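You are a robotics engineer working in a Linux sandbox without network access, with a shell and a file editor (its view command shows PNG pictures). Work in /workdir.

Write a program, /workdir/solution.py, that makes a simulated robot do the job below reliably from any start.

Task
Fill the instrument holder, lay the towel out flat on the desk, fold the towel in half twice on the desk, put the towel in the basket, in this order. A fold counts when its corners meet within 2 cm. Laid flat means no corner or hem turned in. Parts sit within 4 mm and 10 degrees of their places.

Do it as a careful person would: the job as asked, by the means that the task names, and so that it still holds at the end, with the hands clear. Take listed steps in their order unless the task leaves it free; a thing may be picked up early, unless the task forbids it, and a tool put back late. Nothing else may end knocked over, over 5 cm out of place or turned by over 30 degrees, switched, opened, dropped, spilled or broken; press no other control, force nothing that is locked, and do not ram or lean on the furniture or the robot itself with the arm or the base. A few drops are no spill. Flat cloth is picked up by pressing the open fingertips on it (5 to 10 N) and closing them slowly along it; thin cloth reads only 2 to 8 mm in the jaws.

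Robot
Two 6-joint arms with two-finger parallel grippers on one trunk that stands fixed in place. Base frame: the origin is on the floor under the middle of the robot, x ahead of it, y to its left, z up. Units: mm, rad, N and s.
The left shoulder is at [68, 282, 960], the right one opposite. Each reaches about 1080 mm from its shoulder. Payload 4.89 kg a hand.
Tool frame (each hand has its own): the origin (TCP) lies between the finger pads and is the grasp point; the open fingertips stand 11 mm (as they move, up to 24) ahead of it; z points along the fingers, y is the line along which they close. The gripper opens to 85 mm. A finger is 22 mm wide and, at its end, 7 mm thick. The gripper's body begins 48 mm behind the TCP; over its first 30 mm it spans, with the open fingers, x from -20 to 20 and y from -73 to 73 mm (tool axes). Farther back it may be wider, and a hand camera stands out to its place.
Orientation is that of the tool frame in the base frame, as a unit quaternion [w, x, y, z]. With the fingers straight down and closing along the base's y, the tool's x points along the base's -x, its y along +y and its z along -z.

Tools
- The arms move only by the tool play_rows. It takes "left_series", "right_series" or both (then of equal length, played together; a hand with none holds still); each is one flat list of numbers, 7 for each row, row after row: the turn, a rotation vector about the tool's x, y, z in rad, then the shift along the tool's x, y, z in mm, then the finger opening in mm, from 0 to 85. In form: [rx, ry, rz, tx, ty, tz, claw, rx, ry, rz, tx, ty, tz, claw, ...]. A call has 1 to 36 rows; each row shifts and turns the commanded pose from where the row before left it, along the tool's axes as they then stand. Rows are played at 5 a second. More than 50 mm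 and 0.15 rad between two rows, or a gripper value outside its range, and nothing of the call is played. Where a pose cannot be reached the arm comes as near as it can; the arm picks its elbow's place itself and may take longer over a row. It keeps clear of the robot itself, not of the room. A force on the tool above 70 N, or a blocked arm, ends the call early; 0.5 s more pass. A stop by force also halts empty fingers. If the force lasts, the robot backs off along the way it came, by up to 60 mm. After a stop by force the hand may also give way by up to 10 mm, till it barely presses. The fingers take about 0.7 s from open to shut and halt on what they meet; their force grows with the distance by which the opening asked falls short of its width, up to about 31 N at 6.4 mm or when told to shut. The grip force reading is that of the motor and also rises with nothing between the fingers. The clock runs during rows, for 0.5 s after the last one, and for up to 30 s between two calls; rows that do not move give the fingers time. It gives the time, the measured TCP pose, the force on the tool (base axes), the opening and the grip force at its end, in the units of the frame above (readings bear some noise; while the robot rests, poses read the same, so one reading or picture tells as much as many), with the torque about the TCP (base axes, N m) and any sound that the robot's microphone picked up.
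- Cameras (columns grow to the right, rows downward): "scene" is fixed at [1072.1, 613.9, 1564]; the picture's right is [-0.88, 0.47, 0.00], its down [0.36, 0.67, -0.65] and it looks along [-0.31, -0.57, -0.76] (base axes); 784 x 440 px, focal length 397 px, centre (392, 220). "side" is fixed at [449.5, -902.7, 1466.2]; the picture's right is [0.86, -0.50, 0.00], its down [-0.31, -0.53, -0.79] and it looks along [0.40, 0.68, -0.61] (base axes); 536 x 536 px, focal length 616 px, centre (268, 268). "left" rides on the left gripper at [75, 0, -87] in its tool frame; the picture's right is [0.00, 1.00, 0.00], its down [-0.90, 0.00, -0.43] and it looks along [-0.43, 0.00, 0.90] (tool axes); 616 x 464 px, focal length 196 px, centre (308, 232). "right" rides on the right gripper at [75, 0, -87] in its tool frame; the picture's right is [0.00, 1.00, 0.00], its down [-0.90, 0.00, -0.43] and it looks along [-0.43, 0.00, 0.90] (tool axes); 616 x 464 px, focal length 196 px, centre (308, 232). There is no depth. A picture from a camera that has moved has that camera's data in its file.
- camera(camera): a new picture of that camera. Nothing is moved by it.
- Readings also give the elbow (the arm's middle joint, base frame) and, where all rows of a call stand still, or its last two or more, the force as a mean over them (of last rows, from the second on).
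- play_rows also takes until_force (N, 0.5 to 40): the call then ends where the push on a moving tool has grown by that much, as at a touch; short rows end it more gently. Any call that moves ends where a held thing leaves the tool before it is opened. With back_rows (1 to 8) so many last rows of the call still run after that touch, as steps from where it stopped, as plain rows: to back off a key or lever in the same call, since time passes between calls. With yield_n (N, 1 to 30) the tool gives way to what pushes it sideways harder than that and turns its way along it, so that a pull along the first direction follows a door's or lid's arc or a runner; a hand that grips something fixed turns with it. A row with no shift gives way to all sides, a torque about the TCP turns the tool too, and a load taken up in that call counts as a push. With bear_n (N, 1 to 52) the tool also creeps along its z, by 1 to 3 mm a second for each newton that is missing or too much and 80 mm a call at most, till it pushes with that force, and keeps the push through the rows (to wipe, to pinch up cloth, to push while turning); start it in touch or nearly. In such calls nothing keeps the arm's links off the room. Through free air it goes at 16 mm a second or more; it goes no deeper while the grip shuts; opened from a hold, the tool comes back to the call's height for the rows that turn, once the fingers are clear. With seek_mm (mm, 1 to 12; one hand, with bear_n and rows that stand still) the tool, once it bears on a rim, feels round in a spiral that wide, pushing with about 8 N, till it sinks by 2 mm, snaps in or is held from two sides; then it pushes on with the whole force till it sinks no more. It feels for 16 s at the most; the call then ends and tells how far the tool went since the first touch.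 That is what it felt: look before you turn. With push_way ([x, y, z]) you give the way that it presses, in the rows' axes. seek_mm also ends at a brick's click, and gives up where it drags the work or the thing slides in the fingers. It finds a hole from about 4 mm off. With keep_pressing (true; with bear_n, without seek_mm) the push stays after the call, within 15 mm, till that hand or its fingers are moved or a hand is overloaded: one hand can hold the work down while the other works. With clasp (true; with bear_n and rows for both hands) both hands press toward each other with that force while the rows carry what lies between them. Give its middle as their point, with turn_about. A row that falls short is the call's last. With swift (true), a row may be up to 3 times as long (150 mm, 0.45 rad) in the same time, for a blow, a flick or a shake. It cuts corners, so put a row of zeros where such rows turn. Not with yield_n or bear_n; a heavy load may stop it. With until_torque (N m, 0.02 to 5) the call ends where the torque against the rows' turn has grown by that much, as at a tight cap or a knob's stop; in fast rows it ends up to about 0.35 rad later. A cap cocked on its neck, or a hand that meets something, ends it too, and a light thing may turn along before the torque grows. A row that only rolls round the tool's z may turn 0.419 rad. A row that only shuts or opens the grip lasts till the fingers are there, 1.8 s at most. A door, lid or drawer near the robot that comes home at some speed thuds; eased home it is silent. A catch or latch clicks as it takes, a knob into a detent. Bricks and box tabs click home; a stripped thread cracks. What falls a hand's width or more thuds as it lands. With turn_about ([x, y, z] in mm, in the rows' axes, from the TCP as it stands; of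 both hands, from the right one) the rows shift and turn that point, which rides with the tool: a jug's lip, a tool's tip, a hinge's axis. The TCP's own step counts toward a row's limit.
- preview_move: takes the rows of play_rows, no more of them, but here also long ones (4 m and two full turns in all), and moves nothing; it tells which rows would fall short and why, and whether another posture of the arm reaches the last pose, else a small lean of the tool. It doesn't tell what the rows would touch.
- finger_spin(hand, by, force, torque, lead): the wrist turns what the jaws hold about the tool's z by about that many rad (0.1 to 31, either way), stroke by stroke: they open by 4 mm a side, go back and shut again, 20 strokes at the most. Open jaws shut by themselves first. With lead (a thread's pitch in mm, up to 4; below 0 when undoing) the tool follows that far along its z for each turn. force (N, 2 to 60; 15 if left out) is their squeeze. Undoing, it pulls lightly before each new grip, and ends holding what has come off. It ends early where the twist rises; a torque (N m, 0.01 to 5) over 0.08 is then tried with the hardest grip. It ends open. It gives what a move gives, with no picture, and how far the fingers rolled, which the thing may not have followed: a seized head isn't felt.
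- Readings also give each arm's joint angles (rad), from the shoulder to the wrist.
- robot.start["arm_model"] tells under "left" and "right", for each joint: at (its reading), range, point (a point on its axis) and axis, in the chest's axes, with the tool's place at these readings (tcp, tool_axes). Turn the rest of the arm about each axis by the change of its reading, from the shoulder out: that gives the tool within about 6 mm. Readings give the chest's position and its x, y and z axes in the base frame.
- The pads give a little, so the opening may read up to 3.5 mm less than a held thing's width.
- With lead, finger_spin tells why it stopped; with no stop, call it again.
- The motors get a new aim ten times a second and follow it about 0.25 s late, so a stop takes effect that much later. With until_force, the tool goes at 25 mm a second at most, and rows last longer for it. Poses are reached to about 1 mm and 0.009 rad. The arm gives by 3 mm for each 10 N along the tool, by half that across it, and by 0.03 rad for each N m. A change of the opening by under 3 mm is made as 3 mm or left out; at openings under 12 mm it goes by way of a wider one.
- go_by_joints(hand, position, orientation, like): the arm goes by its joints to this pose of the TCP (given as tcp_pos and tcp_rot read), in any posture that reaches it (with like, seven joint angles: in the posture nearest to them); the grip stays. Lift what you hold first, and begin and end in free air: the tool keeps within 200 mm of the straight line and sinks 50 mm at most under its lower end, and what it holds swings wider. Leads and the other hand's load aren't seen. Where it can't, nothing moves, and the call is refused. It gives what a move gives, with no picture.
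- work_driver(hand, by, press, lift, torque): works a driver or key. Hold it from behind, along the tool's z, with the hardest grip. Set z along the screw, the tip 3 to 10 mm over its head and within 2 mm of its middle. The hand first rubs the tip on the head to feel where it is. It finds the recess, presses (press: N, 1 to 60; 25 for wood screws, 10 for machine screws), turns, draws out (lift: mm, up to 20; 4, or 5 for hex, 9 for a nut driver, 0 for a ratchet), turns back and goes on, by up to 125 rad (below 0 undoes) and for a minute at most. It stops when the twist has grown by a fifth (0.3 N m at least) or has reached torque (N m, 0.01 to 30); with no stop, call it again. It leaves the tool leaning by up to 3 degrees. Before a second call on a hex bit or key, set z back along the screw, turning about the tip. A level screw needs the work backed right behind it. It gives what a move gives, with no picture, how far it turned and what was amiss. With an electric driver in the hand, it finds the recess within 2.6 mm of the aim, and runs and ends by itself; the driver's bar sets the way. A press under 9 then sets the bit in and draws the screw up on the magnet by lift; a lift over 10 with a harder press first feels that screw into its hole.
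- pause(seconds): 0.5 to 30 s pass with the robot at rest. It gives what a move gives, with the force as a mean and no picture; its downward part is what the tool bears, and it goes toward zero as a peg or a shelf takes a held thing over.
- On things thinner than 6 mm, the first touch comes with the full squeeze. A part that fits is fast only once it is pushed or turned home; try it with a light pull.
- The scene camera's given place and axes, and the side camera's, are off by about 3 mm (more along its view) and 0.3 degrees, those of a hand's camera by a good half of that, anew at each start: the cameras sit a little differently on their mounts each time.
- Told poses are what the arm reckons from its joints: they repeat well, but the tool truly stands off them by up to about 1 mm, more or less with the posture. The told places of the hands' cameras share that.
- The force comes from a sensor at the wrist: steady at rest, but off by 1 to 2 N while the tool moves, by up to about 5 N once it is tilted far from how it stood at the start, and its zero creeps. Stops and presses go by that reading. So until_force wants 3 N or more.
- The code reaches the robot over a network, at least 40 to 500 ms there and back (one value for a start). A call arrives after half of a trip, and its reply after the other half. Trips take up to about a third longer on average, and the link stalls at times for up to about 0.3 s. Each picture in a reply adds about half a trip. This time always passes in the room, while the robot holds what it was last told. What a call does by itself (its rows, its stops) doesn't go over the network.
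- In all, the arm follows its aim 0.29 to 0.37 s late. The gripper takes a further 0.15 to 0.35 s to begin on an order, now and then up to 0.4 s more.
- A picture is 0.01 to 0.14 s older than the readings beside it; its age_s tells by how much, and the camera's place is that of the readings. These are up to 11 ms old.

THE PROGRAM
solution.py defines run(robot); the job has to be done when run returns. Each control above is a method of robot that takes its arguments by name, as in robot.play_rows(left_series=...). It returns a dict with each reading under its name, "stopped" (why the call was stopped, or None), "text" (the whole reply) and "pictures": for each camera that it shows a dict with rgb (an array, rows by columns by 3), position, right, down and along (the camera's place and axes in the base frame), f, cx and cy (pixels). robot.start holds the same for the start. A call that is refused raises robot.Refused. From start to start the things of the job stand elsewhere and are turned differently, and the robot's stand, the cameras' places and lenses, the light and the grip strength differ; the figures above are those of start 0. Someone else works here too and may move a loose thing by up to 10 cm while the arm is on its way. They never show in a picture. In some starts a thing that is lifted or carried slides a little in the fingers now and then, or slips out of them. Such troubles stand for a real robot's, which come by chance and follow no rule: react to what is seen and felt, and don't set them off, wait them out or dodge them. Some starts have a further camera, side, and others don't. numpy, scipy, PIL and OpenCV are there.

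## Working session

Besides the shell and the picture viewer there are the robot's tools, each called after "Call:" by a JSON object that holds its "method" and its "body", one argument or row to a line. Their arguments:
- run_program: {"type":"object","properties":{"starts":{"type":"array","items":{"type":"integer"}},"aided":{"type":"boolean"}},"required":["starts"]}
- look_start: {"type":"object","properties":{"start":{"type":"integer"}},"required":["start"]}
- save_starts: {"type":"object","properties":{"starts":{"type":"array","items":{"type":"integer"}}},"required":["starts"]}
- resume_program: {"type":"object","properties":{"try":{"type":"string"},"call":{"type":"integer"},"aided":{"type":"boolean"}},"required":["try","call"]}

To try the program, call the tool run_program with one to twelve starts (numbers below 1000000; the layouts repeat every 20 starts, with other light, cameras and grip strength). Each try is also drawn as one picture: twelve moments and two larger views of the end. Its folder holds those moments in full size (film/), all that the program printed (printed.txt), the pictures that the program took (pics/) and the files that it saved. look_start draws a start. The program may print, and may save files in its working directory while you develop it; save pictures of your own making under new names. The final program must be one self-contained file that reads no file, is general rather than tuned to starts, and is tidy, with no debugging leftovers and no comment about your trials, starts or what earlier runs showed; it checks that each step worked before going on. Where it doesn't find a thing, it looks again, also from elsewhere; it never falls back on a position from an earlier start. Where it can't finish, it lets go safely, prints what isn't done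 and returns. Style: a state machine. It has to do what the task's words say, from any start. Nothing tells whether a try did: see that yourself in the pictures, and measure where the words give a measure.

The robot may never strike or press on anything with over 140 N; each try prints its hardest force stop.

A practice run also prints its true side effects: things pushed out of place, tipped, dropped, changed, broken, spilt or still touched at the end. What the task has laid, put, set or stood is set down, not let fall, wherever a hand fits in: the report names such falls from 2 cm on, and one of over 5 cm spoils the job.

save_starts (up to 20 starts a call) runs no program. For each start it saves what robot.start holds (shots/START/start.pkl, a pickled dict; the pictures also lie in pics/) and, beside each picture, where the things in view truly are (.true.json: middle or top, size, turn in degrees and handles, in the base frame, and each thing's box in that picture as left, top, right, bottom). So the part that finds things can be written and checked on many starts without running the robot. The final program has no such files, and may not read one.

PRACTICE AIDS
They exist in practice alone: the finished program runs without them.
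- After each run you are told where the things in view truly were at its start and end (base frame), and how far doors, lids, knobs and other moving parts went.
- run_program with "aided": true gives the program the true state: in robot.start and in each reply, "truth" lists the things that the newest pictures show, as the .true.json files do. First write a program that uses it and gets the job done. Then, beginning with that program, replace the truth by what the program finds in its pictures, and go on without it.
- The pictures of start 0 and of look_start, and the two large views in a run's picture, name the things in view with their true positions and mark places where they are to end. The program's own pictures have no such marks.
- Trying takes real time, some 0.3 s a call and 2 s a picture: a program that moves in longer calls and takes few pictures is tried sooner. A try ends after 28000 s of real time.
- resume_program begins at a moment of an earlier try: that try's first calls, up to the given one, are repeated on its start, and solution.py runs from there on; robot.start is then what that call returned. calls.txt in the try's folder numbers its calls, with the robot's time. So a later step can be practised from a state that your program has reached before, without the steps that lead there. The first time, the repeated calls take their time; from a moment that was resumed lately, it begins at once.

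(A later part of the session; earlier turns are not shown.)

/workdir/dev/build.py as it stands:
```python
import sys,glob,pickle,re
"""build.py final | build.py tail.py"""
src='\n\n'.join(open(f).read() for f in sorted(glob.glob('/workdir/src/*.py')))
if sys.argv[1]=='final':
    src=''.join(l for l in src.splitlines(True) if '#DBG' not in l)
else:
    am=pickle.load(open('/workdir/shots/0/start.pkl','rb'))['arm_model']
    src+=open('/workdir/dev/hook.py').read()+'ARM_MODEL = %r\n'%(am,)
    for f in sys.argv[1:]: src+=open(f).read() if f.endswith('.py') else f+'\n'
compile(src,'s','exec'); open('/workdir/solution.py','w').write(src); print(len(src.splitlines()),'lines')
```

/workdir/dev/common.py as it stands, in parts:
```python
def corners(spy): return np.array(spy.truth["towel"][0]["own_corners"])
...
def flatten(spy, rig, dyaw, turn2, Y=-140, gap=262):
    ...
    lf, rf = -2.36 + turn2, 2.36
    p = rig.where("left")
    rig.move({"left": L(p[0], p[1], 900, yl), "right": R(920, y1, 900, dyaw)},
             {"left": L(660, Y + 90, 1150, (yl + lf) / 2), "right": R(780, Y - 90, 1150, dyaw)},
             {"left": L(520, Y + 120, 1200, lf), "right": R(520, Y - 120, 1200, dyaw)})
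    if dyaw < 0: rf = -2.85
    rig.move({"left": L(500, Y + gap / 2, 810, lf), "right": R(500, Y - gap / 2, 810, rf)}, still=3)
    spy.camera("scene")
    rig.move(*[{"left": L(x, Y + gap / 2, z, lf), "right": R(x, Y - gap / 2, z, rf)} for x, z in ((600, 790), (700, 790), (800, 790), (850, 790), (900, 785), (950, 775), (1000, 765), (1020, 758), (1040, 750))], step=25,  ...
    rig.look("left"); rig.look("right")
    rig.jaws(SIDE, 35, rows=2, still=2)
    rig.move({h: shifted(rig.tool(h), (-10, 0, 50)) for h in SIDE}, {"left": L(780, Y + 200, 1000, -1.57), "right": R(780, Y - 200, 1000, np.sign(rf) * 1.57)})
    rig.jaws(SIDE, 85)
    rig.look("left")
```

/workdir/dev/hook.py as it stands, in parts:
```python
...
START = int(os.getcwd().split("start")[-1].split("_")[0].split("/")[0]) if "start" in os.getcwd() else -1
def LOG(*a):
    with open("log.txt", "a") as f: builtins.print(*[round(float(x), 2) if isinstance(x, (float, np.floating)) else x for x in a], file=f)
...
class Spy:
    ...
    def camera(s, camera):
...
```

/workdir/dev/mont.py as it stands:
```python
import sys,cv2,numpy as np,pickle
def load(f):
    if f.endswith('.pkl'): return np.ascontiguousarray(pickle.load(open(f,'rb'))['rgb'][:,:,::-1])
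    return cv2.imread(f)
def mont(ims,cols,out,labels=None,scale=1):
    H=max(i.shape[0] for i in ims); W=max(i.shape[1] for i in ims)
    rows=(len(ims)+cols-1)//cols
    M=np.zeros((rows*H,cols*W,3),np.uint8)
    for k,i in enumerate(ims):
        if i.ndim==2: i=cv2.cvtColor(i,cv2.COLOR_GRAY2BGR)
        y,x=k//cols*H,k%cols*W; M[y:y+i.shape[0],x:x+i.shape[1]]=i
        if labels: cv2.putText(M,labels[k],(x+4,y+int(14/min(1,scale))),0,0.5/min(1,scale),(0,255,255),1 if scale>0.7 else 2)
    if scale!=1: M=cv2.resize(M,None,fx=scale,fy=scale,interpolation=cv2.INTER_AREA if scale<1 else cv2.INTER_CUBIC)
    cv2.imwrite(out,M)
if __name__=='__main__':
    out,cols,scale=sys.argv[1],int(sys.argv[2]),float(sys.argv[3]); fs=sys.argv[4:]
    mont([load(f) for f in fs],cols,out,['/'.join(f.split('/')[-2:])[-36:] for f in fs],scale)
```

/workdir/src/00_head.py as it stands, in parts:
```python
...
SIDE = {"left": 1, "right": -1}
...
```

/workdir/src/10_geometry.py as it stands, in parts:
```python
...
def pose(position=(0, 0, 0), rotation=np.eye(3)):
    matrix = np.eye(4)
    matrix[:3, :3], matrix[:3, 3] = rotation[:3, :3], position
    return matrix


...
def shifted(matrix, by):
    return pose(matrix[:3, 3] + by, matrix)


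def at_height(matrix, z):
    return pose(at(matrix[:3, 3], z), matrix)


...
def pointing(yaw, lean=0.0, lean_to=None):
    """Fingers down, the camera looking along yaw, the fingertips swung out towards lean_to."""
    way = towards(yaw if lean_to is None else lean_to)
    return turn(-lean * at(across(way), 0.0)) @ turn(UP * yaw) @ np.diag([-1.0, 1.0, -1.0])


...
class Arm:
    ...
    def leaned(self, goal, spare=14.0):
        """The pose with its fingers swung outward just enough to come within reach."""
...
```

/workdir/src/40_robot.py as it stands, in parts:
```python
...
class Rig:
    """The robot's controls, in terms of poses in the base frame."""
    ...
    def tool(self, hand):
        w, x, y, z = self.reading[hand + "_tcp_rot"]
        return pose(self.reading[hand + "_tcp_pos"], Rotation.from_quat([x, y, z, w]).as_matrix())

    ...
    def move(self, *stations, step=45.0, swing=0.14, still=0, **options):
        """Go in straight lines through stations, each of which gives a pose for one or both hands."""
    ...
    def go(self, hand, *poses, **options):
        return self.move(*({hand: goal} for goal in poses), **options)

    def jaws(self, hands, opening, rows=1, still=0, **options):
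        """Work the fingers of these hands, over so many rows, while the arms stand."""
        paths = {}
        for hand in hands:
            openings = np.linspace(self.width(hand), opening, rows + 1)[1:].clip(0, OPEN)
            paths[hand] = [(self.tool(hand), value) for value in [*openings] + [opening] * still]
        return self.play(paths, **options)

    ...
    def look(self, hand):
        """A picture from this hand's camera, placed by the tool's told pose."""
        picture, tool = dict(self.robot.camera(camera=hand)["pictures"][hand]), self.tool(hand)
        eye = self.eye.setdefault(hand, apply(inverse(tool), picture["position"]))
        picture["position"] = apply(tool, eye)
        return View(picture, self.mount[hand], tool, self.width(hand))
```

Call:
{"method": "run_program", "body": {
  "starts": [6,26,46,10,30,50],
  "aided": true
}}

```text
start 6: the program ran to its end; ended at 59 s after 22 calls; force stops 0; side effects: none; picture: runs/008_start6/film.png
truly, at the start (base frame, mm): instrument holder middle [908.0, 352.0, 751.0], turned 17.0 degrees; tone block middle [703.0, 457.0, 758.0], turned -16.0 degrees; cowbell middle [732.0, 333.0, 755.0], turned -97.0 degrees; pitch pipe middle [852.0, 105.0, 752.0], turned 155.0 degrees; hand bell middle [734.0, 156.0, 786.0], turned 105.0 degrees; tube shaker middle [647.0, 198.0, 775.0], turned 69.0 degrees; tube shaker middle [664.0, 104.0, 775.0], turned 94.0 degrees; towel middle [769.0, -125.0, 764.0], its own corners [[826.0, -143.0, 743.0], [880.0, -45.0, 749.0], [773.0, -32.0, 746.0], [612.0, -228.0, 757.0]], 24% lying open; desk top [940.0, -50.0, 740.0], turned -90.0 degrees; basket top [790.0, -420.0, 744.0], turned -90.0 degrees; basket middle [790.0, -420.0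, 760.0], turned -90.0 degrees
truly, at the end (base frame, mm): instrument holder middle [908.0, 352.0, 751.0], turned 17.0 degrees; tone block middle [703.0, 457.0, 758.0], turned -16.0 degrees; cowbell middle [732.0, 333.0, 755.0], turned -97.0 degrees; pitch pipe middle [852.0, 105.0, 752.0], turned 155.0 degrees; hand bell middle [734.0, 156.0, 786.0], turned 105.0 degrees; tube shaker middle [647.0, 198.0, 775.0], turned 69.0 degrees; tube shaker middle [664.0, 104.0, 775.0], turned 94.0 degrees; towel middle [841.0, -145.0, 743.0], its own corners [[616.0, -290.0, 750.0], [623.0, 6.0, 746.0], [1069.0, -7.0, 743.0], [1066.0, -291.0, 745.0]], 97% lying open; desk top [940.0, -50.0, 740.0], turned -90.0 degrees; basket top [790.0, -420.0, 744.0], turned -90.0 degrees; basket middle [790.0, -420.0, 760.0], turned -90.0 degrees

start 26: the program ran to its end; ended at 66 s after 22 calls; force stops 0; side effects: none; picture: runs/008_start26/film.png
truly, at the start (base frame, mm): instrument holder middle [908.0, 353.0, 751.0], turned 17.0 degrees; tone block middle [703.0, 458.0, 758.0], turned -16.0 degrees; cowbell middle [732.0, 333.0, 755.0], turned -97.0 degrees; pitch pipe middle [852.0, 105.0, 752.0], turned 155.0 degrees; hand bell middle [734.0, 156.0, 786.0], turned 105.0 degrees; tube shaker middle [647.0, 198.0, 775.0], turned 69.0 degrees; tube shaker middle [664.0, 104.0, 775.0], turned 94.0 degrees; towel middle [769.0, -125.0, 764.0], its own corners [[826.0, -143.0, 743.0], [880.0, -45.0, 749.0], [773.0, -32.0, 746.0], [612.0, -227.0, 757.0]], 24% lying open; desk top [940.0, -50.0, 740.0], turned -90.0 degrees; basket top [790.0, -420.0, 744.0], turned -90.0 degrees; basket middle [790.0, -420.0, 760.0], turned -90.0 degrees
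truly, at the end (base frame, mm): instrument holder middle [908.0, 353.0, 751.0], turned 17.0 degrees; tone block middle [703.0, 458.0, 758.0], turned -16.0 degrees; cowbell middle [732.0, 333.0, 755.0], turned -97.0 degrees; pitch pipe middle [852.0, 105.0, 752.0], turned 155.0 degrees; hand bell middle [734.0, 156.0, 786.0], turned 105.0 degrees; tube shaker middle [647.0, 198.0, 775.0], turned 69.0 degrees; tube shaker middle [664.0, 104.0, 775.0], turned 94.0 degrees; towel middle [968.0, -51.0, 752.0], its own corners [[891.0, 25.0, 743.0], [789.0, -64.0, 753.0], [1061.0, -11.0, 752.0], [1061.0, -274.0, 762.0]], 39% lying open; desk top [940.0, -50.0, 740.0], turned -90.0 degrees; basket top [790.0, -420.0, 744.0], turned -90.0 degrees; basket middle [790.0, -420.0, 760.0], turned -90.0 degrees

start 46: the program ran to its end; ended at 64 s after 21 calls; force stops 0; side effects: none; picture: runs/008_start46/film.png
truly, at the start (base frame, mm): instrument holder middle [908.0, 352.0, 751.0], turned 17.0 degrees; tone block middle [703.0, 457.0, 758.0], turned -16.0 degrees; cowbell middle [732.0, 333.0, 755.0], turned -97.0 degrees; pitch pipe middle [852.0, 105.0, 752.0], turned 155.0 degrees; hand bell middle [734.0, 156.0, 786.0], turned 105.0 degrees; tube shaker middle [647.0, 198.0, 775.0], turned 69.0 degrees; tube shaker middle [664.0, 104.0, 775.0], turned 94.0 degrees; towel middle [769.0, -125.0, 764.0], its own corners [[826.0, -143.0, 743.0], [880.0, -45.0, 749.0], [773.0, -32.0, 746.0], [612.0, -228.0, 757.0]], 24% lying open; desk top [940.0, -50.0, 740.0], turned -90.0 degrees; basket top [790.0, -420.0, 744.0], turned -90.0 degrees; basket middle [790.0, -420.0, 760.0], turned -90.0 degrees
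truly, at the end (base frame, mm): instrument holder middle [908.0, 352.0, 751.0], turned 17.0 degrees; tone block middle [703.0, 457.0, 758.0], turned -16.0 degrees; cowbell middle [732.0, 333.0, 755.0], turned -97.0 degrees; pitch pipe middle [852.0, 105.0, 752.0], turned 155.0 degrees; hand bell middle [734.0, 156.0, 786.0], turned 105.0 degrees; tube shaker middle [647.0, 198.0, 775.0], turned 69.0 degrees; tube shaker middle [664.0, 104.0, 775.0], turned 94.0 degrees; towel middle [843.0, -137.0, 743.0], its own corners [[616.0, -287.0, 751.0], [616.0, 8.0, 743.0], [1066.0, 10.0, 743.0], [1068.0, -279.0, 747.0]], 100% lying open; desk top [940.0, -50.0, 740.0], turned -90.0 degrees; basket top [790.0, -420.0, 744.0], turned -90.0 degrees; basket middle [790.0, -420.0, 760.0], turned -90.0 degrees

start 10: the program ran to its end; ended at 66 s after 22 calls; force stops 0; side effects: none; picture: runs/008_start10/film.png
truly, at the start (base frame, mm): instrument holder middle [919.0, 296.0, 751.0], turned 0.0 degrees; tone block middle [654.0, 326.0, 758.0], turned -88.0 degrees; cowbell middle [746.0, 462.0, 755.0], turned -171.0 degrees; pitch pipe middle [747.0, 148.0, 752.0], turned -108.0 degrees; hand bell middle [874.0, 78.0, 786.0], turned 58.0 degrees; tube shaker middle [671.0, 184.0, 775.0], turned 18.0 degrees; tube shaker middle [644.0, 83.0, 775.0], turned -31.0 degrees; towel middle [855.0, -108.0, 764.0], its own corners [[917.0, -99.0, 743.0], [919.0, 10.0, 746.0], [822.0, -23.0, 745.0], [752.0, -265.0, 747.0]], 24% lying open; desk top [940.0, -50.0, 740.0], turned -90.0 degrees; basket top [790.0, -420.0, 744.0], turned -90.0 degrees; basket middle [790.0, -420.0, 760.0], turned -90.0 degrees
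truly, at the end (base frame, mm): instrument holder middle [919.0, 296.0, 751.0], turned 0.0 degrees; tone block middle [654.0, 326.0, 758.0], turned -88.0 degrees; cowbell middle [746.0, 462.0, 755.0], turned -171.0 degrees; pitch pipe middle [747.0, 148.0, 752.0], turned -108.0 degrees; hand bell middle [874.0, 78.0, 786.0], turned 58.0 degrees; tube shaker middle [671.0, 184.0, 775.0], turned 18.0 degrees; tube shaker middle [644.0, 83.0, 775.0], turned -31.0 degrees; towel middle [937.0, -65.0, 749.0], its own corners [[977.0, 111.0, 743.0], [737.0, -19.0, 743.0], [1062.0, -9.0, 758.0], [1059.0, -284.0, 750.0]], 48% lying open; desk top [940.0, -50.0, 740.0], turned -90.0 degrees; basket top [790.0, -420.0, 744.0], turned -90.0 degrees; basket middle [790.0, -420.0, 760.0], turned -90.0 degrees; leaflet middle [1160.0, 192.0, 873.0], turned -89.0 degrees

start 30: the program ran to its end; ended at 62 s after 22 calls; force stops 0; side effects: none; picture: runs/008_start30/film.png
truly, at the start (base frame, mm): instrument holder middle [919.0, 296.0, 751.0], turned 0.0 degrees; tone block middle [654.0, 326.0, 758.0], turned -88.0 degrees; cowbell middle [746.0, 462.0, 755.0], turned -171.0 degrees; pitch pipe middle [747.0, 148.0, 752.0], turned -108.0 degrees; hand bell middle [874.0, 78.0, 786.0], turned 58.0 degrees; tube shaker middle [671.0, 184.0, 775.0], turned 18.0 degrees; tube shaker middle [644.0, 83.0, 775.0], turned -31.0 degrees; towel middle [855.0, -108.0, 764.0], its own corners [[917.0, -99.0, 743.0], [919.0, 10.0, 746.0], [822.0, -23.0, 745.0], [752.0, -265.0, 747.0]], 24% lying open; desk top [940.0, -50.0, 740.0], turned -90.0 degrees; basket top [790.0, -420.0, 744.0], turned -90.0 degrees; basket middle [790.0, -420.0, 760.0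], turned -90.0 degrees
truly, at the end (base frame, mm): instrument holder middle [919.0, 296.0, 751.0], turned 0.0 degrees; tone block middle [654.0, 326.0, 758.0], turned -88.0 degrees; cowbell middle [746.0, 462.0, 755.0], turned -171.0 degrees; pitch pipe middle [747.0, 148.0, 752.0], turned -108.0 degrees; hand bell middle [874.0, 78.0, 786.0], turned 58.0 degrees; tube shaker middle [671.0, 184.0, 775.0], turned 18.0 degrees; tube shaker middle [644.0, 83.0, 775.0], turned -31.0 degrees; towel middle [963.0, -50.0, 752.0], its own corners [[893.0, 53.0, 743.0], [771.0, -12.0, 746.0], [1049.0, -4.0, 754.0], [1073.0, -261.0, 769.0]], 41% lying open; desk top [940.0, -50.0, 740.0], turned -90.0 degrees; basket top [790.0, -420.0, 744.0], turned -90.0 degrees; basket middle [790.0, -420.0, 760.0], turned -90.0 degrees; leaflet middle [1160.0, 192.0, 873.0], turned -89.0 degrees

start 50: the program ran to its end; ended at 60 s after 22 calls; force stops 0; side effects: none; picture: runs/008_start50/film.png
truly, at the start (base frame, mm): instrument holder middle [919.0, 296.0, 751.0], turned 0.0 degrees; tone block middle [654.0, 326.0, 758.0], turned -88.0 degrees; cowbell middle [746.0, 462.0, 755.0], turned -171.0 degrees; pitch pipe middle [747.0, 148.0, 752.0], turned -108.0 degrees; hand bell middle [874.0, 78.0, 786.0], turned 58.0 degrees; tube shaker middle [671.0, 184.0, 775.0], turned 18.0 degrees; tube shaker middle [644.0, 83.0, 775.0], turned -31.0 degrees; towel middle [855.0, -108.0, 764.0], its own corners [[917.0, -99.0, 743.0], [919.0, 10.0, 746.0], [822.0, -23.0, 745.0], [752.0, -265.0, 747.0]], 24% lying open; desk top [940.0, -50.0, 740.0], turned -90.0 degrees; basket top [790.0, -420.0, 744.0], turned -90.0 degrees; basket middle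 [790.0, -420.0, 760.0], turned -90.0 degrees
truly, at the end (base frame, mm): instrument holder middle [919.0, 296.0, 751.0], turned 0.0 degrees; tone block middle [654.0, 326.0, 758.0], turned -88.0 degrees; cowbell middle [746.0, 462.0, 755.0], turned -171.0 degrees; pitch pipe middle [747.0, 148.0, 752.0], turned -108.0 degrees; hand bell middle [873.0, 80.0, 786.0], turned 59.0 degrees; tube shaker middle [671.0, 184.0, 775.0], turned 18.0 degrees; tube shaker middle [644.0, 83.0, 775.0], turned -31.0 degrees; towel middle [846.0, -139.0, 743.0], its own corners [[621.0, -294.0, 748.0], [615.0, 3.0, 749.0], [1066.0, 8.0, 751.0], [1074.0, -280.0, 748.0]], 100% lying open; desk top [940.0, -50.0, 740.0], turned -90.0 degrees; basket top [790.0, -420.0, 744.0], turned -90.0 degrees; basket middle [790.0, -420.0, 760.0], turned -90.0 degrees; leaflet middle [1160.0, 192.0, 873.0], turned -89.0 degrees
```

```bash
cd /workdir && python3 dev/mont.py v/a.png 6 0.5 runs/008_start{6,26,46,10,30,50}/s001_left.pkl runs/008_start{6,26,46,10,30,50}/s002_left.pkl runs/008_start{6,26,46,10,30,50}/s004_left.pkl runs/008_start{6,26,46,10,30,50}/s006_left.pkl; for s in 46 10; do cat runs/008_start$s/log.txt | cut -c1-190| tail -16; done
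```

```text
  #7 snap s001_left ([[593.0, -41.0, 743.0], [560.0, -312.0, 663.0], [813.0, -41.0, 743.0], [990.0, -152.0, 790.0]], 0.51, 790.0)
second inward -82.56
  #8 play_ t=24.8 rt=82 10  L [815.9, -58.7, 780.3] F[0.9, 0.2, 0.6] w56.4 
  #9 play_ t=26.5 rt=86 4 {'until_force': 4} L [815.9, -59.0, 763.7] F[0.0, 0.1, 2.2] w56.4 stopped in row 4 (left hand): the force on the tool changed by as much as was asked; the commanded
  #10 play_ t=39.2 rt=123 7 {'bear_n': 6} L [816.4, -60.0, 767.5] F[0.0, -1.67, 6.23] w4.8 
  #11 snap s002_left ([[592.0, -40.0, 743.0], [562.0, -314.0, 669.0], [815.0, -59.0, 744.0], [990.0, -152.0, 790.0]], 0.53, 790.0)
  #12 play_ t=44.2 rt=142 17  L [518.2, -21.8, 1215.6] F[0.2, 0.6, 0.1] w3.6 R [521.4, -261.6, 1218.9] F[-0.3, -0.1, -0.1] w2.4 
  #13 play_ t=47.3 rt=153 12  L [500.7, -10.4, 829.3] F[-0.3, -3.92, -0.44] w3.6 R [498.0, -268.7, 830.0] F[0.46, 3.29, -0.67] w2.4 
  #14 snap s003_scene ([[443.0, -290.0, 397.0], [478.0, 0.0, 386.0], [501.0, -10.0, 805.0], [518.0, -262.0, 816.0]], 0.12, 818.0)
  #15 play_ t=54.3 rt=182 31  L [1025.1, -7.4, 767.5] F[-2.38, 0.22, 7.41] w3.6 R [1034.4, -274.7, 771.3] F[-1.28, 3.03, 2.01] w2.4 
  #16 snap s004_left ([[616.0, -287.0, 751.0], [616.0, 8.0, 743.0], [1043.0, -14.0, 752.0], [1058.0, -267.0, 765.0]], 0.99, 766.0)
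  #17 snap s005_right ([[616.0, -287.0, 751.0], [616.0, 8.0, 743.0], [1043.0, -14.0, 752.0], [1058.0, -267.0, 765.0]], 0.99, 766.0)
  #18 play_ t=58.8 rt=195 4  L [1025.2, -7.7, 770.4] F[0.37, 1.55, 4.0] w35.2 R [1034.0, -276.0, 770.5] F[-1.22, 0.87, 0.7] w35.6 
  #19 play_ t=62.2 rt=199 12  L [782.5, 55.8, 1016.4] F[-0.9, 0.1, 0.5] w35.2 R [779.7, -339.8, 1019.0] F[0.1, -0.4, -0.2] w35.6 
  #20 play_ t=63.8 rt=201 1  L [782.5, 55.9, 1016.6] F[-0.61, 0.35, 0.21] w85.2 R [779.6, -339.7, 1019.3] F[-0.14, -0.37, -0.02] w85.2 
  #21 snap s006_left ([[616.0, -287.0, 751.0], [616.0, 8.0, 743.0], [1066.0, 10.0, 743.0], [1068.0, -279.0, 747.0]], 1.0, 751.0)
  #8 snap s001_left ([[615.0, 13.0, 743.0], [587.0, -238.0, 630.0], [755.0, -38.0, 743.0], [1004.0, -162.0, 789.0]], 0.52, 789.0)
second inward -78.25
  #9 play_ t=33.5 rt=99 8  L [758.7, -56.9, 780.4] F[0.0, -0.1, -0.2] w56.5 
  #10 play_ t=35.2 rt=104 4 {'until_force': 4} L [758.9, -56.2, 764.1] F[0.5, -0.1, 1.2] w56.5 stopped in row 3 (left hand): the force on the tool changed by as much as was asked; the comman
  #11 play_ t=43.4 rt=126 7 {'bear_n': 6} L [758.6, -56.8, 767.8] F[-0.62, 0.17, 6.56] w8.4 
  #12 snap s002_left ([[643.0, 23.0, 743.0], [591.0, -221.0, 640.0], [757.0, -41.0, 756.0], [1003.0, -160.0, 788.0]], 0.52, 789.0)
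  #13 play_ t=47.8 rt=143 17  L [521.9, -20.0, 1218.4] F[-0.1, -0.7, -0.9] w7.6 R [520.2, -260.5, 1220.3] F[-0.3, 0.2, 0.4] w2.7 
  #14 play_ t=50.9 rt=153 12  L [499.5, -8.5, 829.1] F[0.69, -6.3, -1.12] w7.6 R [499.7, -268.7, 829.7] F[0.4, 5.59, 0.47] w2.7 
  #15 snap s003_scene ([[529.0, 76.0, 695.0], [436.0, -6.0, 491.0], [511.0, 0.0, 818.0], [526.0, -261.0, 814.0]], 0.17, 822.0)
  #16 play_ t=57.8 rt=183 30  L [1025.1, -3.5, 769.0] F[-0.55, -4.81, 6.31] w7.1 R [1033.9, -271.6, 770.3] F[-0.94, 4.96, 3.82] w2.7 
  #17 snap s004_left ([[981.0, 108.0, 743.0], [737.0, -19.0, 743.0], [1042.0, 2.0, 768.0], [1063.0, -264.0, 764.0]], 0.46, 775.0)
  #18 snap s005_right ([[981.0, 108.0, 743.0], [737.0, -19.0, 743.0], [1042.0, 2.0, 768.0], [1063.0, -264.0, 764.0]], 0.46, 775.0)
  #19 play_ t=61.2 rt=197 4  L [1024.4, -4.1, 770.9] F[1.71, -0.05, 1.61] w36.3 R [1033.0, -270.2, 771.2] F[-0.11, 0.22, 1.63] w34.4 
  #20 play_ t=64.3 rt=202 12  L [781.3, 59.7, 1013.3] F[0.1, -0.4, -0.3] w35.3 R [781.2, -342.7, 1017.9] F[0.2, -0.7, 0.0] w34.9 
  #21 play_ t=66.0 rt=204 1  L [781.9, 60.0, 1014.4] F[0.26, -0.48, -0.25] w85.3 R [781.6, -341.5, 1017.7] F[-0.23, -0.38, 0.2] w84.8 
  #22 snap s006_left ([[977.0, 111.0, 743.0], [737.0, -19.0, 743.0], [1062.0, -9.0, 758.0], [1059.0, -284.0, 750.0]], 0.48, 775.0)
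```

View /workdir/v/a.png

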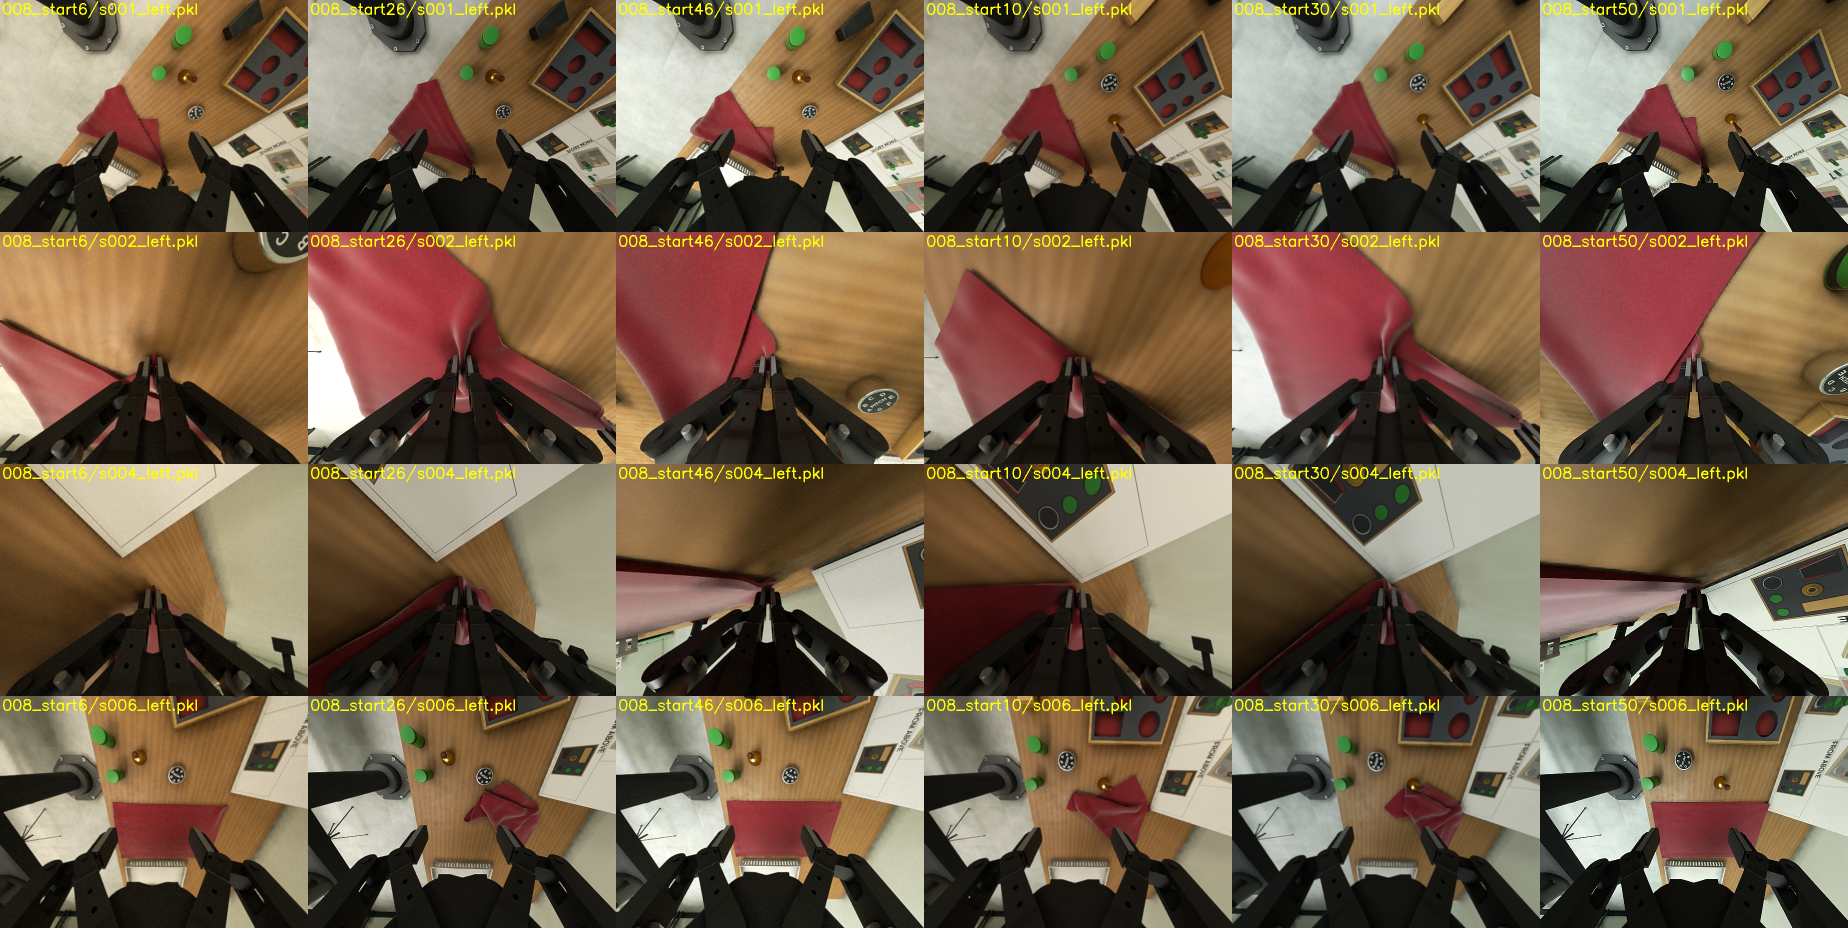

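```bash
cd /workdir
sed -i 's/(1000, 765), (1020, 758), (1040, 750)/(990, 765), (1010, 760), (1028, 754)/' dev/common.py
cat > dev/e3.py <<'E'
def pinch2(rig, goals, w, force=6):
    for h in goals: rig.claw[h] = w
    rig.move({h: at_height(g, 860) for h, g in goals.items()}, {h: at_height(g, 790) for h, g in goals.items()})
    for h, g in goals.items():
        rig.go(h, at_height(g, 740), step=10, until_force=4)
        rig.jaws([h], 0, rows=4, still=2, bear_n=force, push_way=[float(v) for v in -g[2, :3]])
def letgo(rig, hands, w=30, away=(0, 0, 60)):
    rig.jaws(hands, w, rows=2, still=1)
    rig.move({h: shifted(rig.tool(h), away) for h in hands}, step=20)
def survey(spy, rig, c):
    rig.claw.update(left=85, right=85)
    rig.move({"left": pose((600, 150, 1000), pointing(-0.5)), "right": rig.arms["right"].leaned(pose((c[0] + 70, c[1], 930), pointing(0)))}); rig.look("right")
    return corners(spy)
def run(robot):
    spy = Spy(robot); rig = spy.rig = Rig(spy)
    k = [6, 26, 46, 66, 86, 106].index(START)
    flatten(spy, rig, -1.57, 0, Y=-130)
    C = corners(spy)
    if spy.truth["towel"][0]["lies_open"] < 0.9: return
    near = dict(zip(("right", "left"), sorted(np.argsort(C[:, 0])[:2], key=lambda i: C[i, 1]))); far = {h: 3 - near[h] for h in near}
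    # yaw of left, inset x, inset y, opening, lean
    yaw, ix, iy, w, lean = [(0, 14, 15, 44, 0), (-1.57, 16, 13, 44, 0), (0.785, 12, 12, 44, 0), (-0.785, 13, 13, 50, 0), (0, 14, 15, 44, 0.0), (-1.57, 10, 13, 30, 0)][k]
    if k == 4: iy, w = 9, 30
    G = {h: pose(C[near[h]] + (ix, -iy * SIDE[h], 0), pointing(yaw * SIDE[h])) for h in SIDE}
    pinch2(rig, G, w); rig.look("left")
    mv = lambda dx, z: {h: at_height(shifted(G[h], (dx, 0, 0)), 763 + z) for h in SIDE}
    rig.move(mv(-10, 30), mv(-130, 150), mv(-60, 195), mv(20, 200), step=25)
    rig.look("left"); C = corners(spy)
    T = {h: pose(C[far[h]] + (-20, -iy * SIDE[h], 0), G[h]) for h in SIDE}
    mv = lambda dx, z: {h: rig.arms[h].leaned(at_height(shifted(T[h], (dx, 0, 0)), 763 + z)) for h in SIDE}
    rig.move(mv(-110, 130), mv(-35, 45), mv(0, 12), step=20, still=2); rig.look("left")
    letgo(rig, list(SIDE), away=(5, 0, 60))
    C = survey(spy, rig, (740, -130)); LOG("FOLD1", k, *[C[near[h]] - C[far[h]] for h in SIDE])
    FL, FR = (C[[near[h], far[h]]].mean(0) for h in SIDE)
    if k % 2 == 0:
        G = {"right": pose(FL + (-14, -14, 0), pointing(0)), "left": pose(FL + (-195, -14, 0), pointing(0, 0.35))}
    else:
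        G = {"right": pose(FL + (-90, -14, 0), pointing(0))}
    pinch2(rig, G, 50); rig.look("right")
    span = FR - FL + (0, 14 + 25, 0)
    mv = lambda s, z: {h: rig.arms[h].leaned(at_height(shifted(G[h], s * span), 763 + z)) for h in G}
    rig.move(mv(0.05, 40), mv(0.25, 100), mv(0.5, 125), step=20); spy.camera("scene")
    rig.move(mv(0.75, 90), mv(0.92, 45), mv(1, 20), step=20, still=2); rig.look("right")
    letgo(rig, list(G))
    C = survey(spy, rig, (740, -200)); LOG("FOLD2", k, *(C - C.mean(0)))
    F = C.mean(0)
    G = pose(F + (-16, 60, 0), pointing(1.57)) if k % 3 else pose(F + (-14, 18, 0), pointing(0))
    pinch2(rig, {"right": G}, 60, 8); rig.look("right")
    dy = G[1, 3] - F[1] - 75
    P = lambda x, y, z: rig.arms["right"].leaned(pose((x, y, 763 + z), G))
    rig.go("right", P(G[0, 3] - 30, G[1, 3], 80), P(G[0, 3] - 120, G[1, 3], 200), P(700, G[1, 3], 310), step=25); spy.camera("scene")
    rig.go("right", P(690, -420 + dy, 310), P(690, -420 + dy, 225), P(740, -420 + dy, 180), P(850, -420 + dy, 70), P(885, -420 + dy, 20), step=25)
    rig.look("right"); letgo(rig, ["right"], 40)
    C = survey(spy, rig, (790, -420)); LOG("BASKET", k, C.mean(0), *(C - C.mean(0)))
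E
python3 dev/build.py dev/common.py dev/e3.py
```

```text
811 lines
```

Call:
{"method": "run_program", "body": {
  "starts": [6,26,46,66,86,106],
  "aided": true
}}

```text
start 6: the program ran to its end; ended at 153 s after 61 calls; force stops 0; side effects: none; picture: runs/009_start6/film.png
truly, at the start (base frame, mm): instrument holder middle [908.0, 352.0, 751.0], turned 17.0 degrees; tone block middle [703.0, 457.0, 758.0], turned -16.0 degrees; cowbell middle [732.0, 333.0, 755.0], turned -97.0 degrees; pitch pipe middle [852.0, 105.0, 752.0], turned 155.0 degrees; hand bell middle [734.0, 156.0, 786.0], turned 105.0 degrees; tube shaker middle [647.0, 198.0, 775.0], turned 69.0 degrees; tube shaker middle [664.0, 104.0, 775.0], turned 94.0 degrees; towel middle [769.0, -125.0, 764.0], its own corners [[826.0, -143.0, 743.0], [880.0, -45.0, 749.0], [773.0, -32.0, 746.0], [612.0, -228.0, 757.0]], 24% lying open; desk top [940.0, -50.0, 740.0], turned -90.0 degrees; basket top [790.0, -420.0, 744.0], turned -90.0 degrees; basket middle [790.0, -420.0, 760.0], turned -90.0 degrees
truly, at the end (base frame, mm): instrument holder middle [908.0, 352.0, 751.0], turned 17.0 degrees; tone block middle [703.0, 457.0, 758.0], turned -16.0 degrees; cowbell middle [732.0, 333.0, 755.0], turned -97.0 degrees; pitch pipe middle [852.0, 105.0, 752.0], turned 155.0 degrees; hand bell middle [734.0, 156.0, 786.0], turned 105.0 degrees; tube shaker middle [647.0, 198.0, 775.0], turned 69.0 degrees; tube shaker middle [664.0, 104.0, 775.0], turned 94.0 degrees; towel middle [822.0, -474.0, 770.0], its own corners [[838.0, -513.0, 764.0], [861.0, -563.0, 767.0], [816.0, -515.0, 749.0], [843.0, -498.0, 752.0]], 21% lying open; desk top [940.0, -50.0,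 740.0], turned -90.0 degrees; basket top [790.0, -420.0, 744.0], turned -90.0 degrees; basket middle [790.0, -420.0, 760.0], turned -90.0 degrees

start 26: the program ran to its end; ended at 60 s after 21 calls; force stops 0; side effects: none; picture: runs/009_start26/film.png
truly, at the start (base frame, mm): instrument holder middle [908.0, 353.0, 751.0], turned 17.0 degrees; tone block middle [703.0, 458.0, 758.0], turned -16.0 degrees; cowbell middle [732.0, 333.0, 755.0], turned -97.0 degrees; pitch pipe middle [852.0, 105.0, 752.0], turned 155.0 degrees; hand bell middle [734.0, 156.0, 786.0], turned 105.0 degrees; tube shaker middle [647.0, 198.0, 775.0], turned 69.0 degrees; tube shaker middle [664.0, 104.0, 775.0], turned 94.0 degrees; towel middle [769.0, -125.0, 764.0], its own corners [[826.0, -143.0, 743.0], [880.0, -45.0, 749.0], [773.0, -32.0, 746.0], [612.0, -227.0, 757.0]], 24% lying open; desk top [940.0, -50.0, 740.0], turned -90.0 degrees; basket top [790.0, -420.0, 744.0], turned -90.0 degrees; basket middle [790.0, -420.0, 760.0], turned -90.0 degrees
truly, at the end (base frame, mm): instrument holder middle [908.0, 353.0, 751.0], turned 17.0 degrees; tone block middle [703.0, 458.0, 758.0], turned -16.0 degrees; cowbell middle [732.0, 333.0, 755.0], turned -97.0 degrees; pitch pipe middle [852.0, 105.0, 752.0], turned 155.0 degrees; hand bell middle [734.0, 156.0, 786.0], turned 105.0 degrees; tube shaker middle [647.0, 198.0, 775.0], turned 69.0 degrees; tube shaker middle [664.0, 104.0, 775.0], turned 94.0 degrees; towel middle [774.0, -231.0, 745.0], its own corners [[671.0, -43.0, 743.0], [577.0, -283.0, 669.0], [818.0, -139.0, 743.0], [1050.0, -270.0, 767.0]], 58% lying open; desk top [940.0, -50.0, 740.0], turned -90.0 degrees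; basket top [790.0, -420.0, 744.0], turned -90.0 degrees; basket middle [790.0, -420.0, 760.0], turned -90.0 degrees

start 46: the program ran to its end; ended at 172 s after 61 calls; force stops 0; side effects: tk shaker2 on the floor; picture: runs/009_start46/film.png
truly, at the start (base frame, mm): instrument holder middle [908.0, 352.0, 751.0], turned 17.0 degrees; tone block middle [703.0, 457.0, 758.0], turned -16.0 degrees; cowbell middle [732.0, 333.0, 755.0], turned -97.0 degrees; pitch pipe middle [852.0, 105.0, 752.0], turned 155.0 degrees; hand bell middle [734.0, 156.0, 786.0], turned 105.0 degrees; tube shaker middle [647.0, 198.0, 775.0], turned 69.0 degrees; tube shaker middle [664.0, 104.0, 775.0], turned 94.0 degrees; towel middle [769.0, -125.0, 764.0], its own corners [[826.0, -143.0, 743.0], [880.0, -45.0, 749.0], [773.0, -32.0, 746.0], [612.0, -228.0, 757.0]], 24% lying open; desk top [940.0, -50.0, 740.0], turned -90.0 degrees; basket top [790.0, -420.0, 744.0], turned -90.0 degrees; basket middle [790.0, -420.0, 760.0], turned -90.0 degrees
truly, at the end (base frame, mm): instrument holder middle [908.0, 352.0, 751.0], turned 17.0 degrees; tone block middle [703.0, 457.0, 758.0], turned -16.0 degrees; cowbell middle [732.0, 333.0, 755.0], turned -97.0 degrees; pitch pipe middle [852.0, 105.0, 752.0], turned 155.0 degrees; hand bell middle [734.0, 156.0, 786.0], turned 105.0 degrees; tube shaker middle [647.0, 198.0, 775.0], turned 69.0 degrees; tube shaker middle [767.0, 37.0, 35.0], turned 98.0 degrees; towel middle [815.0, -454.0, 764.0], its own corners [[669.0, -454.0, 747.0], [730.0, -473.0, 798.0], [871.0, -383.0, 747.0], [848.0, -481.0, 747.0]], 26% lying open; desk top [940.0, -50.0, 740.0], turned -90.0 degrees; basket top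 [786.0, -431.0, 744.0], turned -91.0 degrees; basket middle [786.0, -431.0, 760.0], turned -91.0 degrees

start 66: the program ran to its end; ended at 150 s after 59 calls; force stops 0; side effects: none; picture: runs/009_start66/film.png
truly, at the start (base frame, mm): instrument holder middle [908.0, 352.0, 751.0], turned 17.0 degrees; tone block middle [703.0, 457.0, 758.0], turned -16.0 degrees; cowbell middle [732.0, 333.0, 755.0], turned -97.0 degrees; pitch pipe middle [852.0, 105.0, 752.0], turned 155.0 degrees; hand bell middle [734.0, 156.0, 786.0], turned 105.0 degrees; tube shaker middle [647.0, 198.0, 775.0], turned 69.0 degrees; tube shaker middle [664.0, 104.0, 775.0], turned 94.0 degrees; towel middle [769.0, -125.0, 764.0], its own corners [[826.0, -143.0, 743.0], [880.0, -45.0, 749.0], [773.0, -32.0, 746.0], [612.0, -228.0, 757.0]], 24% lying open; desk top [940.0, -50.0, 740.0], turned -90.0 degrees; basket top [790.0, -420.0, 744.0], turned -90.0 degrees; basket middle [790.0, -420.0, 760.0], turned -90.0 degrees
truly, at the end (base frame, mm): instrument holder middle [908.0, 352.0, 751.0], turned 17.0 degrees; tone block middle [703.0, 457.0, 758.0], turned -16.0 degrees; cowbell middle [732.0, 333.0, 755.0], turned -97.0 degrees; pitch pipe middle [852.0, 105.0, 752.0], turned 155.0 degrees; hand bell middle [734.0, 156.0, 786.0], turned 105.0 degrees; tube shaker middle [647.0, 198.0, 775.0], turned 69.0 degrees; tube shaker middle [664.0, 104.0, 775.0], turned 94.0 degrees; towel middle [787.0, -461.0, 764.0], its own corners [[921.0, -471.0, 759.0], [912.0, -493.0, 762.0], [894.0, -493.0, 785.0], [893.0, -492.0, 756.0]], 21% lying open; desk top [940.0, -50.0, 740.0], turned -90.0 degrees; basket top [790.0, -420.0, 744.0], turned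 -90.0 degrees; basket middle [790.0, -420.0, 760.0], turned -90.0 degrees

start 86: the program ran to its end; ended at 65 s after 21 calls; force stops 0; side effects: none; picture: runs/009_start86/film.png
truly, at the start (base frame, mm): instrument holder middle [908.0, 352.0, 751.0], turned 17.0 degrees; tone block middle [703.0, 457.0, 758.0], turned -16.0 degrees; cowbell middle [732.0, 333.0, 755.0], turned -97.0 degrees; pitch pipe middle [852.0, 105.0, 752.0], turned 155.0 degrees; hand bell middle [734.0, 156.0, 786.0], turned 105.0 degrees; tube shaker middle [647.0, 198.0, 775.0], turned 69.0 degrees; tube shaker middle [664.0, 104.0, 775.0], turned 94.0 degrees; towel middle [769.0, -125.0, 764.0], its own corners [[826.0, -143.0, 743.0], [880.0, -45.0, 749.0], [773.0, -32.0, 746.0], [612.0, -228.0, 757.0]], 24% lying open; desk top [940.0, -50.0, 740.0], turned -90.0 degrees; basket top [790.0, -420.0, 744.0], turned -90.0 degrees; basket middle [790.0, -420.0, 760.0], turned -90.0 degrees
truly, at the end (base frame, mm): instrument holder middle [908.0, 352.0, 751.0], turned 17.0 degrees; tone block middle [703.0, 457.0, 758.0], turned -16.0 degrees; cowbell middle [732.0, 333.0, 755.0], turned -97.0 degrees; pitch pipe middle [852.0, 105.0, 752.0], turned 155.0 degrees; hand bell middle [734.0, 156.0, 786.0], turned 105.0 degrees; tube shaker middle [647.0, 198.0, 775.0], turned 69.0 degrees; tube shaker middle [664.0, 104.0, 775.0], turned 94.0 degrees; towel middle [886.0, -96.0, 746.0], its own corners [[906.0, -84.0, 743.0], [720.0, 116.0, 749.0], [782.0, -287.0, 743.0], [1071.0, -249.0, 748.0]], 75% lying open; desk top [940.0, -50.0, 740.0], turned -90.0 degrees; basket top [790.0, -420.0, 744.0], turned -90.0 degrees; basket middle [790.0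, -420.0, 760.0], turned -90.0 degrees

start 106: the program ran to its end; ended at 163 s after 59 calls; force stops 0; side effects: none; picture: runs/009_start106/film.png
truly, at the start (base frame, mm): instrument holder middle [908.0, 352.0, 751.0], turned 17.0 degrees; tone block middle [703.0, 457.0, 758.0], turned -16.0 degrees; cowbell middle [732.0, 333.0, 755.0], turned -97.0 degrees; pitch pipe middle [852.0, 105.0, 752.0], turned 155.0 degrees; hand bell middle [734.0, 156.0, 786.0], turned 105.0 degrees; tube shaker middle [647.0, 198.0, 775.0], turned 69.0 degrees; tube shaker middle [664.0, 104.0, 775.0], turned 94.0 degrees; towel middle [769.0, -125.0, 764.0], its own corners [[826.0, -143.0, 743.0], [880.0, -45.0, 749.0], [773.0, -32.0, 746.0], [612.0, -228.0, 757.0]], 24% lying open; desk top [940.0, -50.0, 740.0], turned -90.0 degrees; basket top [790.0, -420.0, 744.0], turned -90.0 degrees
truly, at the end (base frame, mm): instrument holder middle [908.0, 352.0, 751.0], turned 17.0 degrees; tone block middle [703.0, 457.0, 758.0], turned -16.0 degrees; cowbell middle [732.0, 333.0, 755.0], turned -97.0 degrees; pitch pipe middle [852.0, 105.0, 752.0], turned 155.0 degrees; hand bell middle [734.0, 156.0, 786.0], turned 105.0 degrees; tube shaker middle [647.0, 198.0, 775.0], turned 69.0 degrees; tube shaker middle [664.0, 104.0, 775.0], turned 94.0 degrees; towel middle [792.0, -412.0, 761.0], its own corners [[814.0, -483.0, 747.0], [910.0, -513.0, 748.0], [923.0, -501.0, 748.0], [823.0, -466.0, 747.0]], 27% lying open; desk top [940.0, -50.0, 740.0], turned -90.0 degrees; basket top [790.0, -420.0, 744.0], turned -90.0 degrees; basket middle [790.0, -420.0, 760.0], turned -90.0 degrees
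```

```bash
cd /workdir; grep -h "FOLD\|BASKET" runs/009*/log.txt; for s in 26 86; do echo; cat runs/009_start$s/log.txt | cut -c1-170| sed -n 7,16p; done; python3 dev/mont.py v/a.png 6 0.5 $(for s in 6 46 66 106; do ls runs/009_start$s/s0{07,09,10,11,14,18}_*.pkl; done)
```

```text
FOLD1 5 [-19.   0.   5.] [-2. -3.  9.]
FOLD2 5 [  7.5   9.5 -13.2] [-15.5 -12.5  18.8] [-0.5 -6.5 13.8] [  8.5   9.5 -19.2]
BASKET 5 [ 867.5 -490.8  747.5] [-53.5   7.8  -0.5] [ 42.5 -22.2   0.5] [ 55.5 -10.2   0.5] [-44.5  24.8  -0.5]
FOLD1 2 [-342. -178.   -1.] [-26.  -6.  33.]
FOLD2 2 [   8.2 -107.8   17.5] [-143.8   14.2    6.5] [ 97.2 189.2 -10.5] [ 38.2 -95.8 -13.5]
BASKET 2 [ 779.5 -447.8  759.8] [-110.5   -6.2  -12.8] [-49.5 -25.2  38.2] [ 91.5  64.8 -12.8] [ 68.5 -33.2 -12.8]
FOLD1 0 [-51.   9.  20.] [-62.   9.  16.]
FOLD2 0 [-34.8 -59.2   4.5] [-26.8 -90.2   4.5] [ 34.2 218.8  -2.5] [ 27.2 -69.2  -6.5]
BASKET 0 [ 839.5 -522.2  758. ] [-1.5  9.2  6. ] [ 21.5 -40.8   9. ] [-23.5   7.2  -9. ] [ 3.5 24.2 -6. ]
FOLD1 3 [-13.   2.  32.] [-38.  14.  16.]
FOLD2 3 [24.8 16.8 -4.2] [  3.8 -10.2  -1.2] [-21.2  -2.2  11.8] [-7.2 -4.2 -6.2]
BASKET 3 [ 905.  -487.2  765.5] [16.  16.2 -6.5] [ 7.  -5.8 -3.5] [-11.   -5.8  19.5] [-12.   -4.8  -9.5]

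  #7 snap s001_left ([[612.0, -82.0, 743.0], [548.0, -234.0, 676.0], [821.0, -29.0, 768.0], [977.0, -139.0, 791.0]], 0.5, 791.0)
second inward -89.14
  #8 play_ t=25.7 rt=66 9  L [820.8, -46.9, 779.6] F[-0.2, 0.1, 0.1] w56.2 
  #9 play_ t=27.5 rt=72 4 {'until_force': 4} L [821.3, -47.4, 766.4] F[-0.4, 0.5, 2.1] w56.2 stopped in row 3 (left hand): the force on the tool changed by as much as was
  #10 play_ t=36.2 rt=108 7 {'bear_n': 6} L [822.5, -48.1, 769.8] F[2.77, -1.41, 6.19] w7.6 
  #11 snap s002_left ([[618.0, -78.0, 743.0], [549.0, -228.0, 677.0], [823.0, -37.0, 768.0], [976.0, -138.0, 791.0]], 0.47, 791.0)
  #12 play_ t=40.9 rt=129 17  L [519.2, -15.9, 1219.7] F[0.5, -15.2, -0.5] w8.7 R [518.1, -245.7, 1218.6] F[0.2, 13.8, -0.3] w4.6 
  #13 play_ t=42.6 rt=135 13  L [514.9, -2.4, 1082.7] F[0.1, 0.3, -0.3] w0.0 R [512.7, -257.9, 1083.5] F[0.0, -0.8, -1.0] w4.6 stopped in row 4 (left hand): the held thin
  #14 snap s003_scene ([[571.0, -119.0, 694.0], [437.0, -247.0, 562.0], [482.0, -162.0, 854.0], [522.0, -239.0, 1075.0]], 0.12, 1075.0)
  #15 play_ t=51.0 rt=160 36  L [1016.1, 5.6, 770.2] F[-0.11, -2.18, 1.03] w0.0 R [1022.2, -261.7, 774.8] F[-1.6, -1.36, 2.57] w3.4 

  #7 snap s001_left ([[627.0, -10.0, 743.0], [581.0, -270.0, 657.0], [785.0, -77.0, 743.0], [978.0, -139.0, 792.0]], 0.55, 792.0)
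second inward -77.2
  #8 play_ t=30.3 rt=72 8  L [790.2, -93.3, 779.2] F[-0.1, -0.4, 0.0] w56.2 
  #9 play_ t=32.1 rt=77 4 {'until_force': 4} L [789.2, -94.3, 764.6] F[0.5, -0.2, 2.3] w56.2 stopped in row 3 (left hand): the force on the tool changed by as much as was
  #10 play_ t=40.3 rt=105 7 {'bear_n': 6} L [789.0, -94.6, 768.9] F[-1.67, -0.09, 6.45] w4.2 
  #11 snap s002_left ([[654.0, -4.0, 743.0], [583.0, -258.0, 664.0], [788.0, -74.0, 742.0], [978.0, -138.0, 791.0]], 0.56, 791.0)
  #12 play_ t=44.8 rt=121 17  L [520.1, -15.8, 1217.4] F[0.4, -7.8, -1.7] w4.9 R [519.7, -248.8, 1219.1] F[-0.3, 8.0, 0.3] w3.4 
  #13 play_ t=48.2 rt=131 13  L [498.2, 0.9, 832.1] F[0.43, -14.07, -1.5] w2.3 R [499.1, -261.3, 831.9] F[-0.01, 14.12, 0.36] w4.2 
  #14 snap s003_scene ([[534.0, -69.0, 674.0], [466.0, 25.0, 465.0], [557.0, -275.0, 531.0], [516.0, -256.0, 821.0]], 0.13, 821.0)
  #15 play_ t=55.1 rt=150 29  L [1015.0, 4.7, 770.3] F[-1.6, -10.8, 1.86] w1.9 R [1023.5, -259.6, 776.6] F[-0.82, 10.49, 2.34] w3.4 
```

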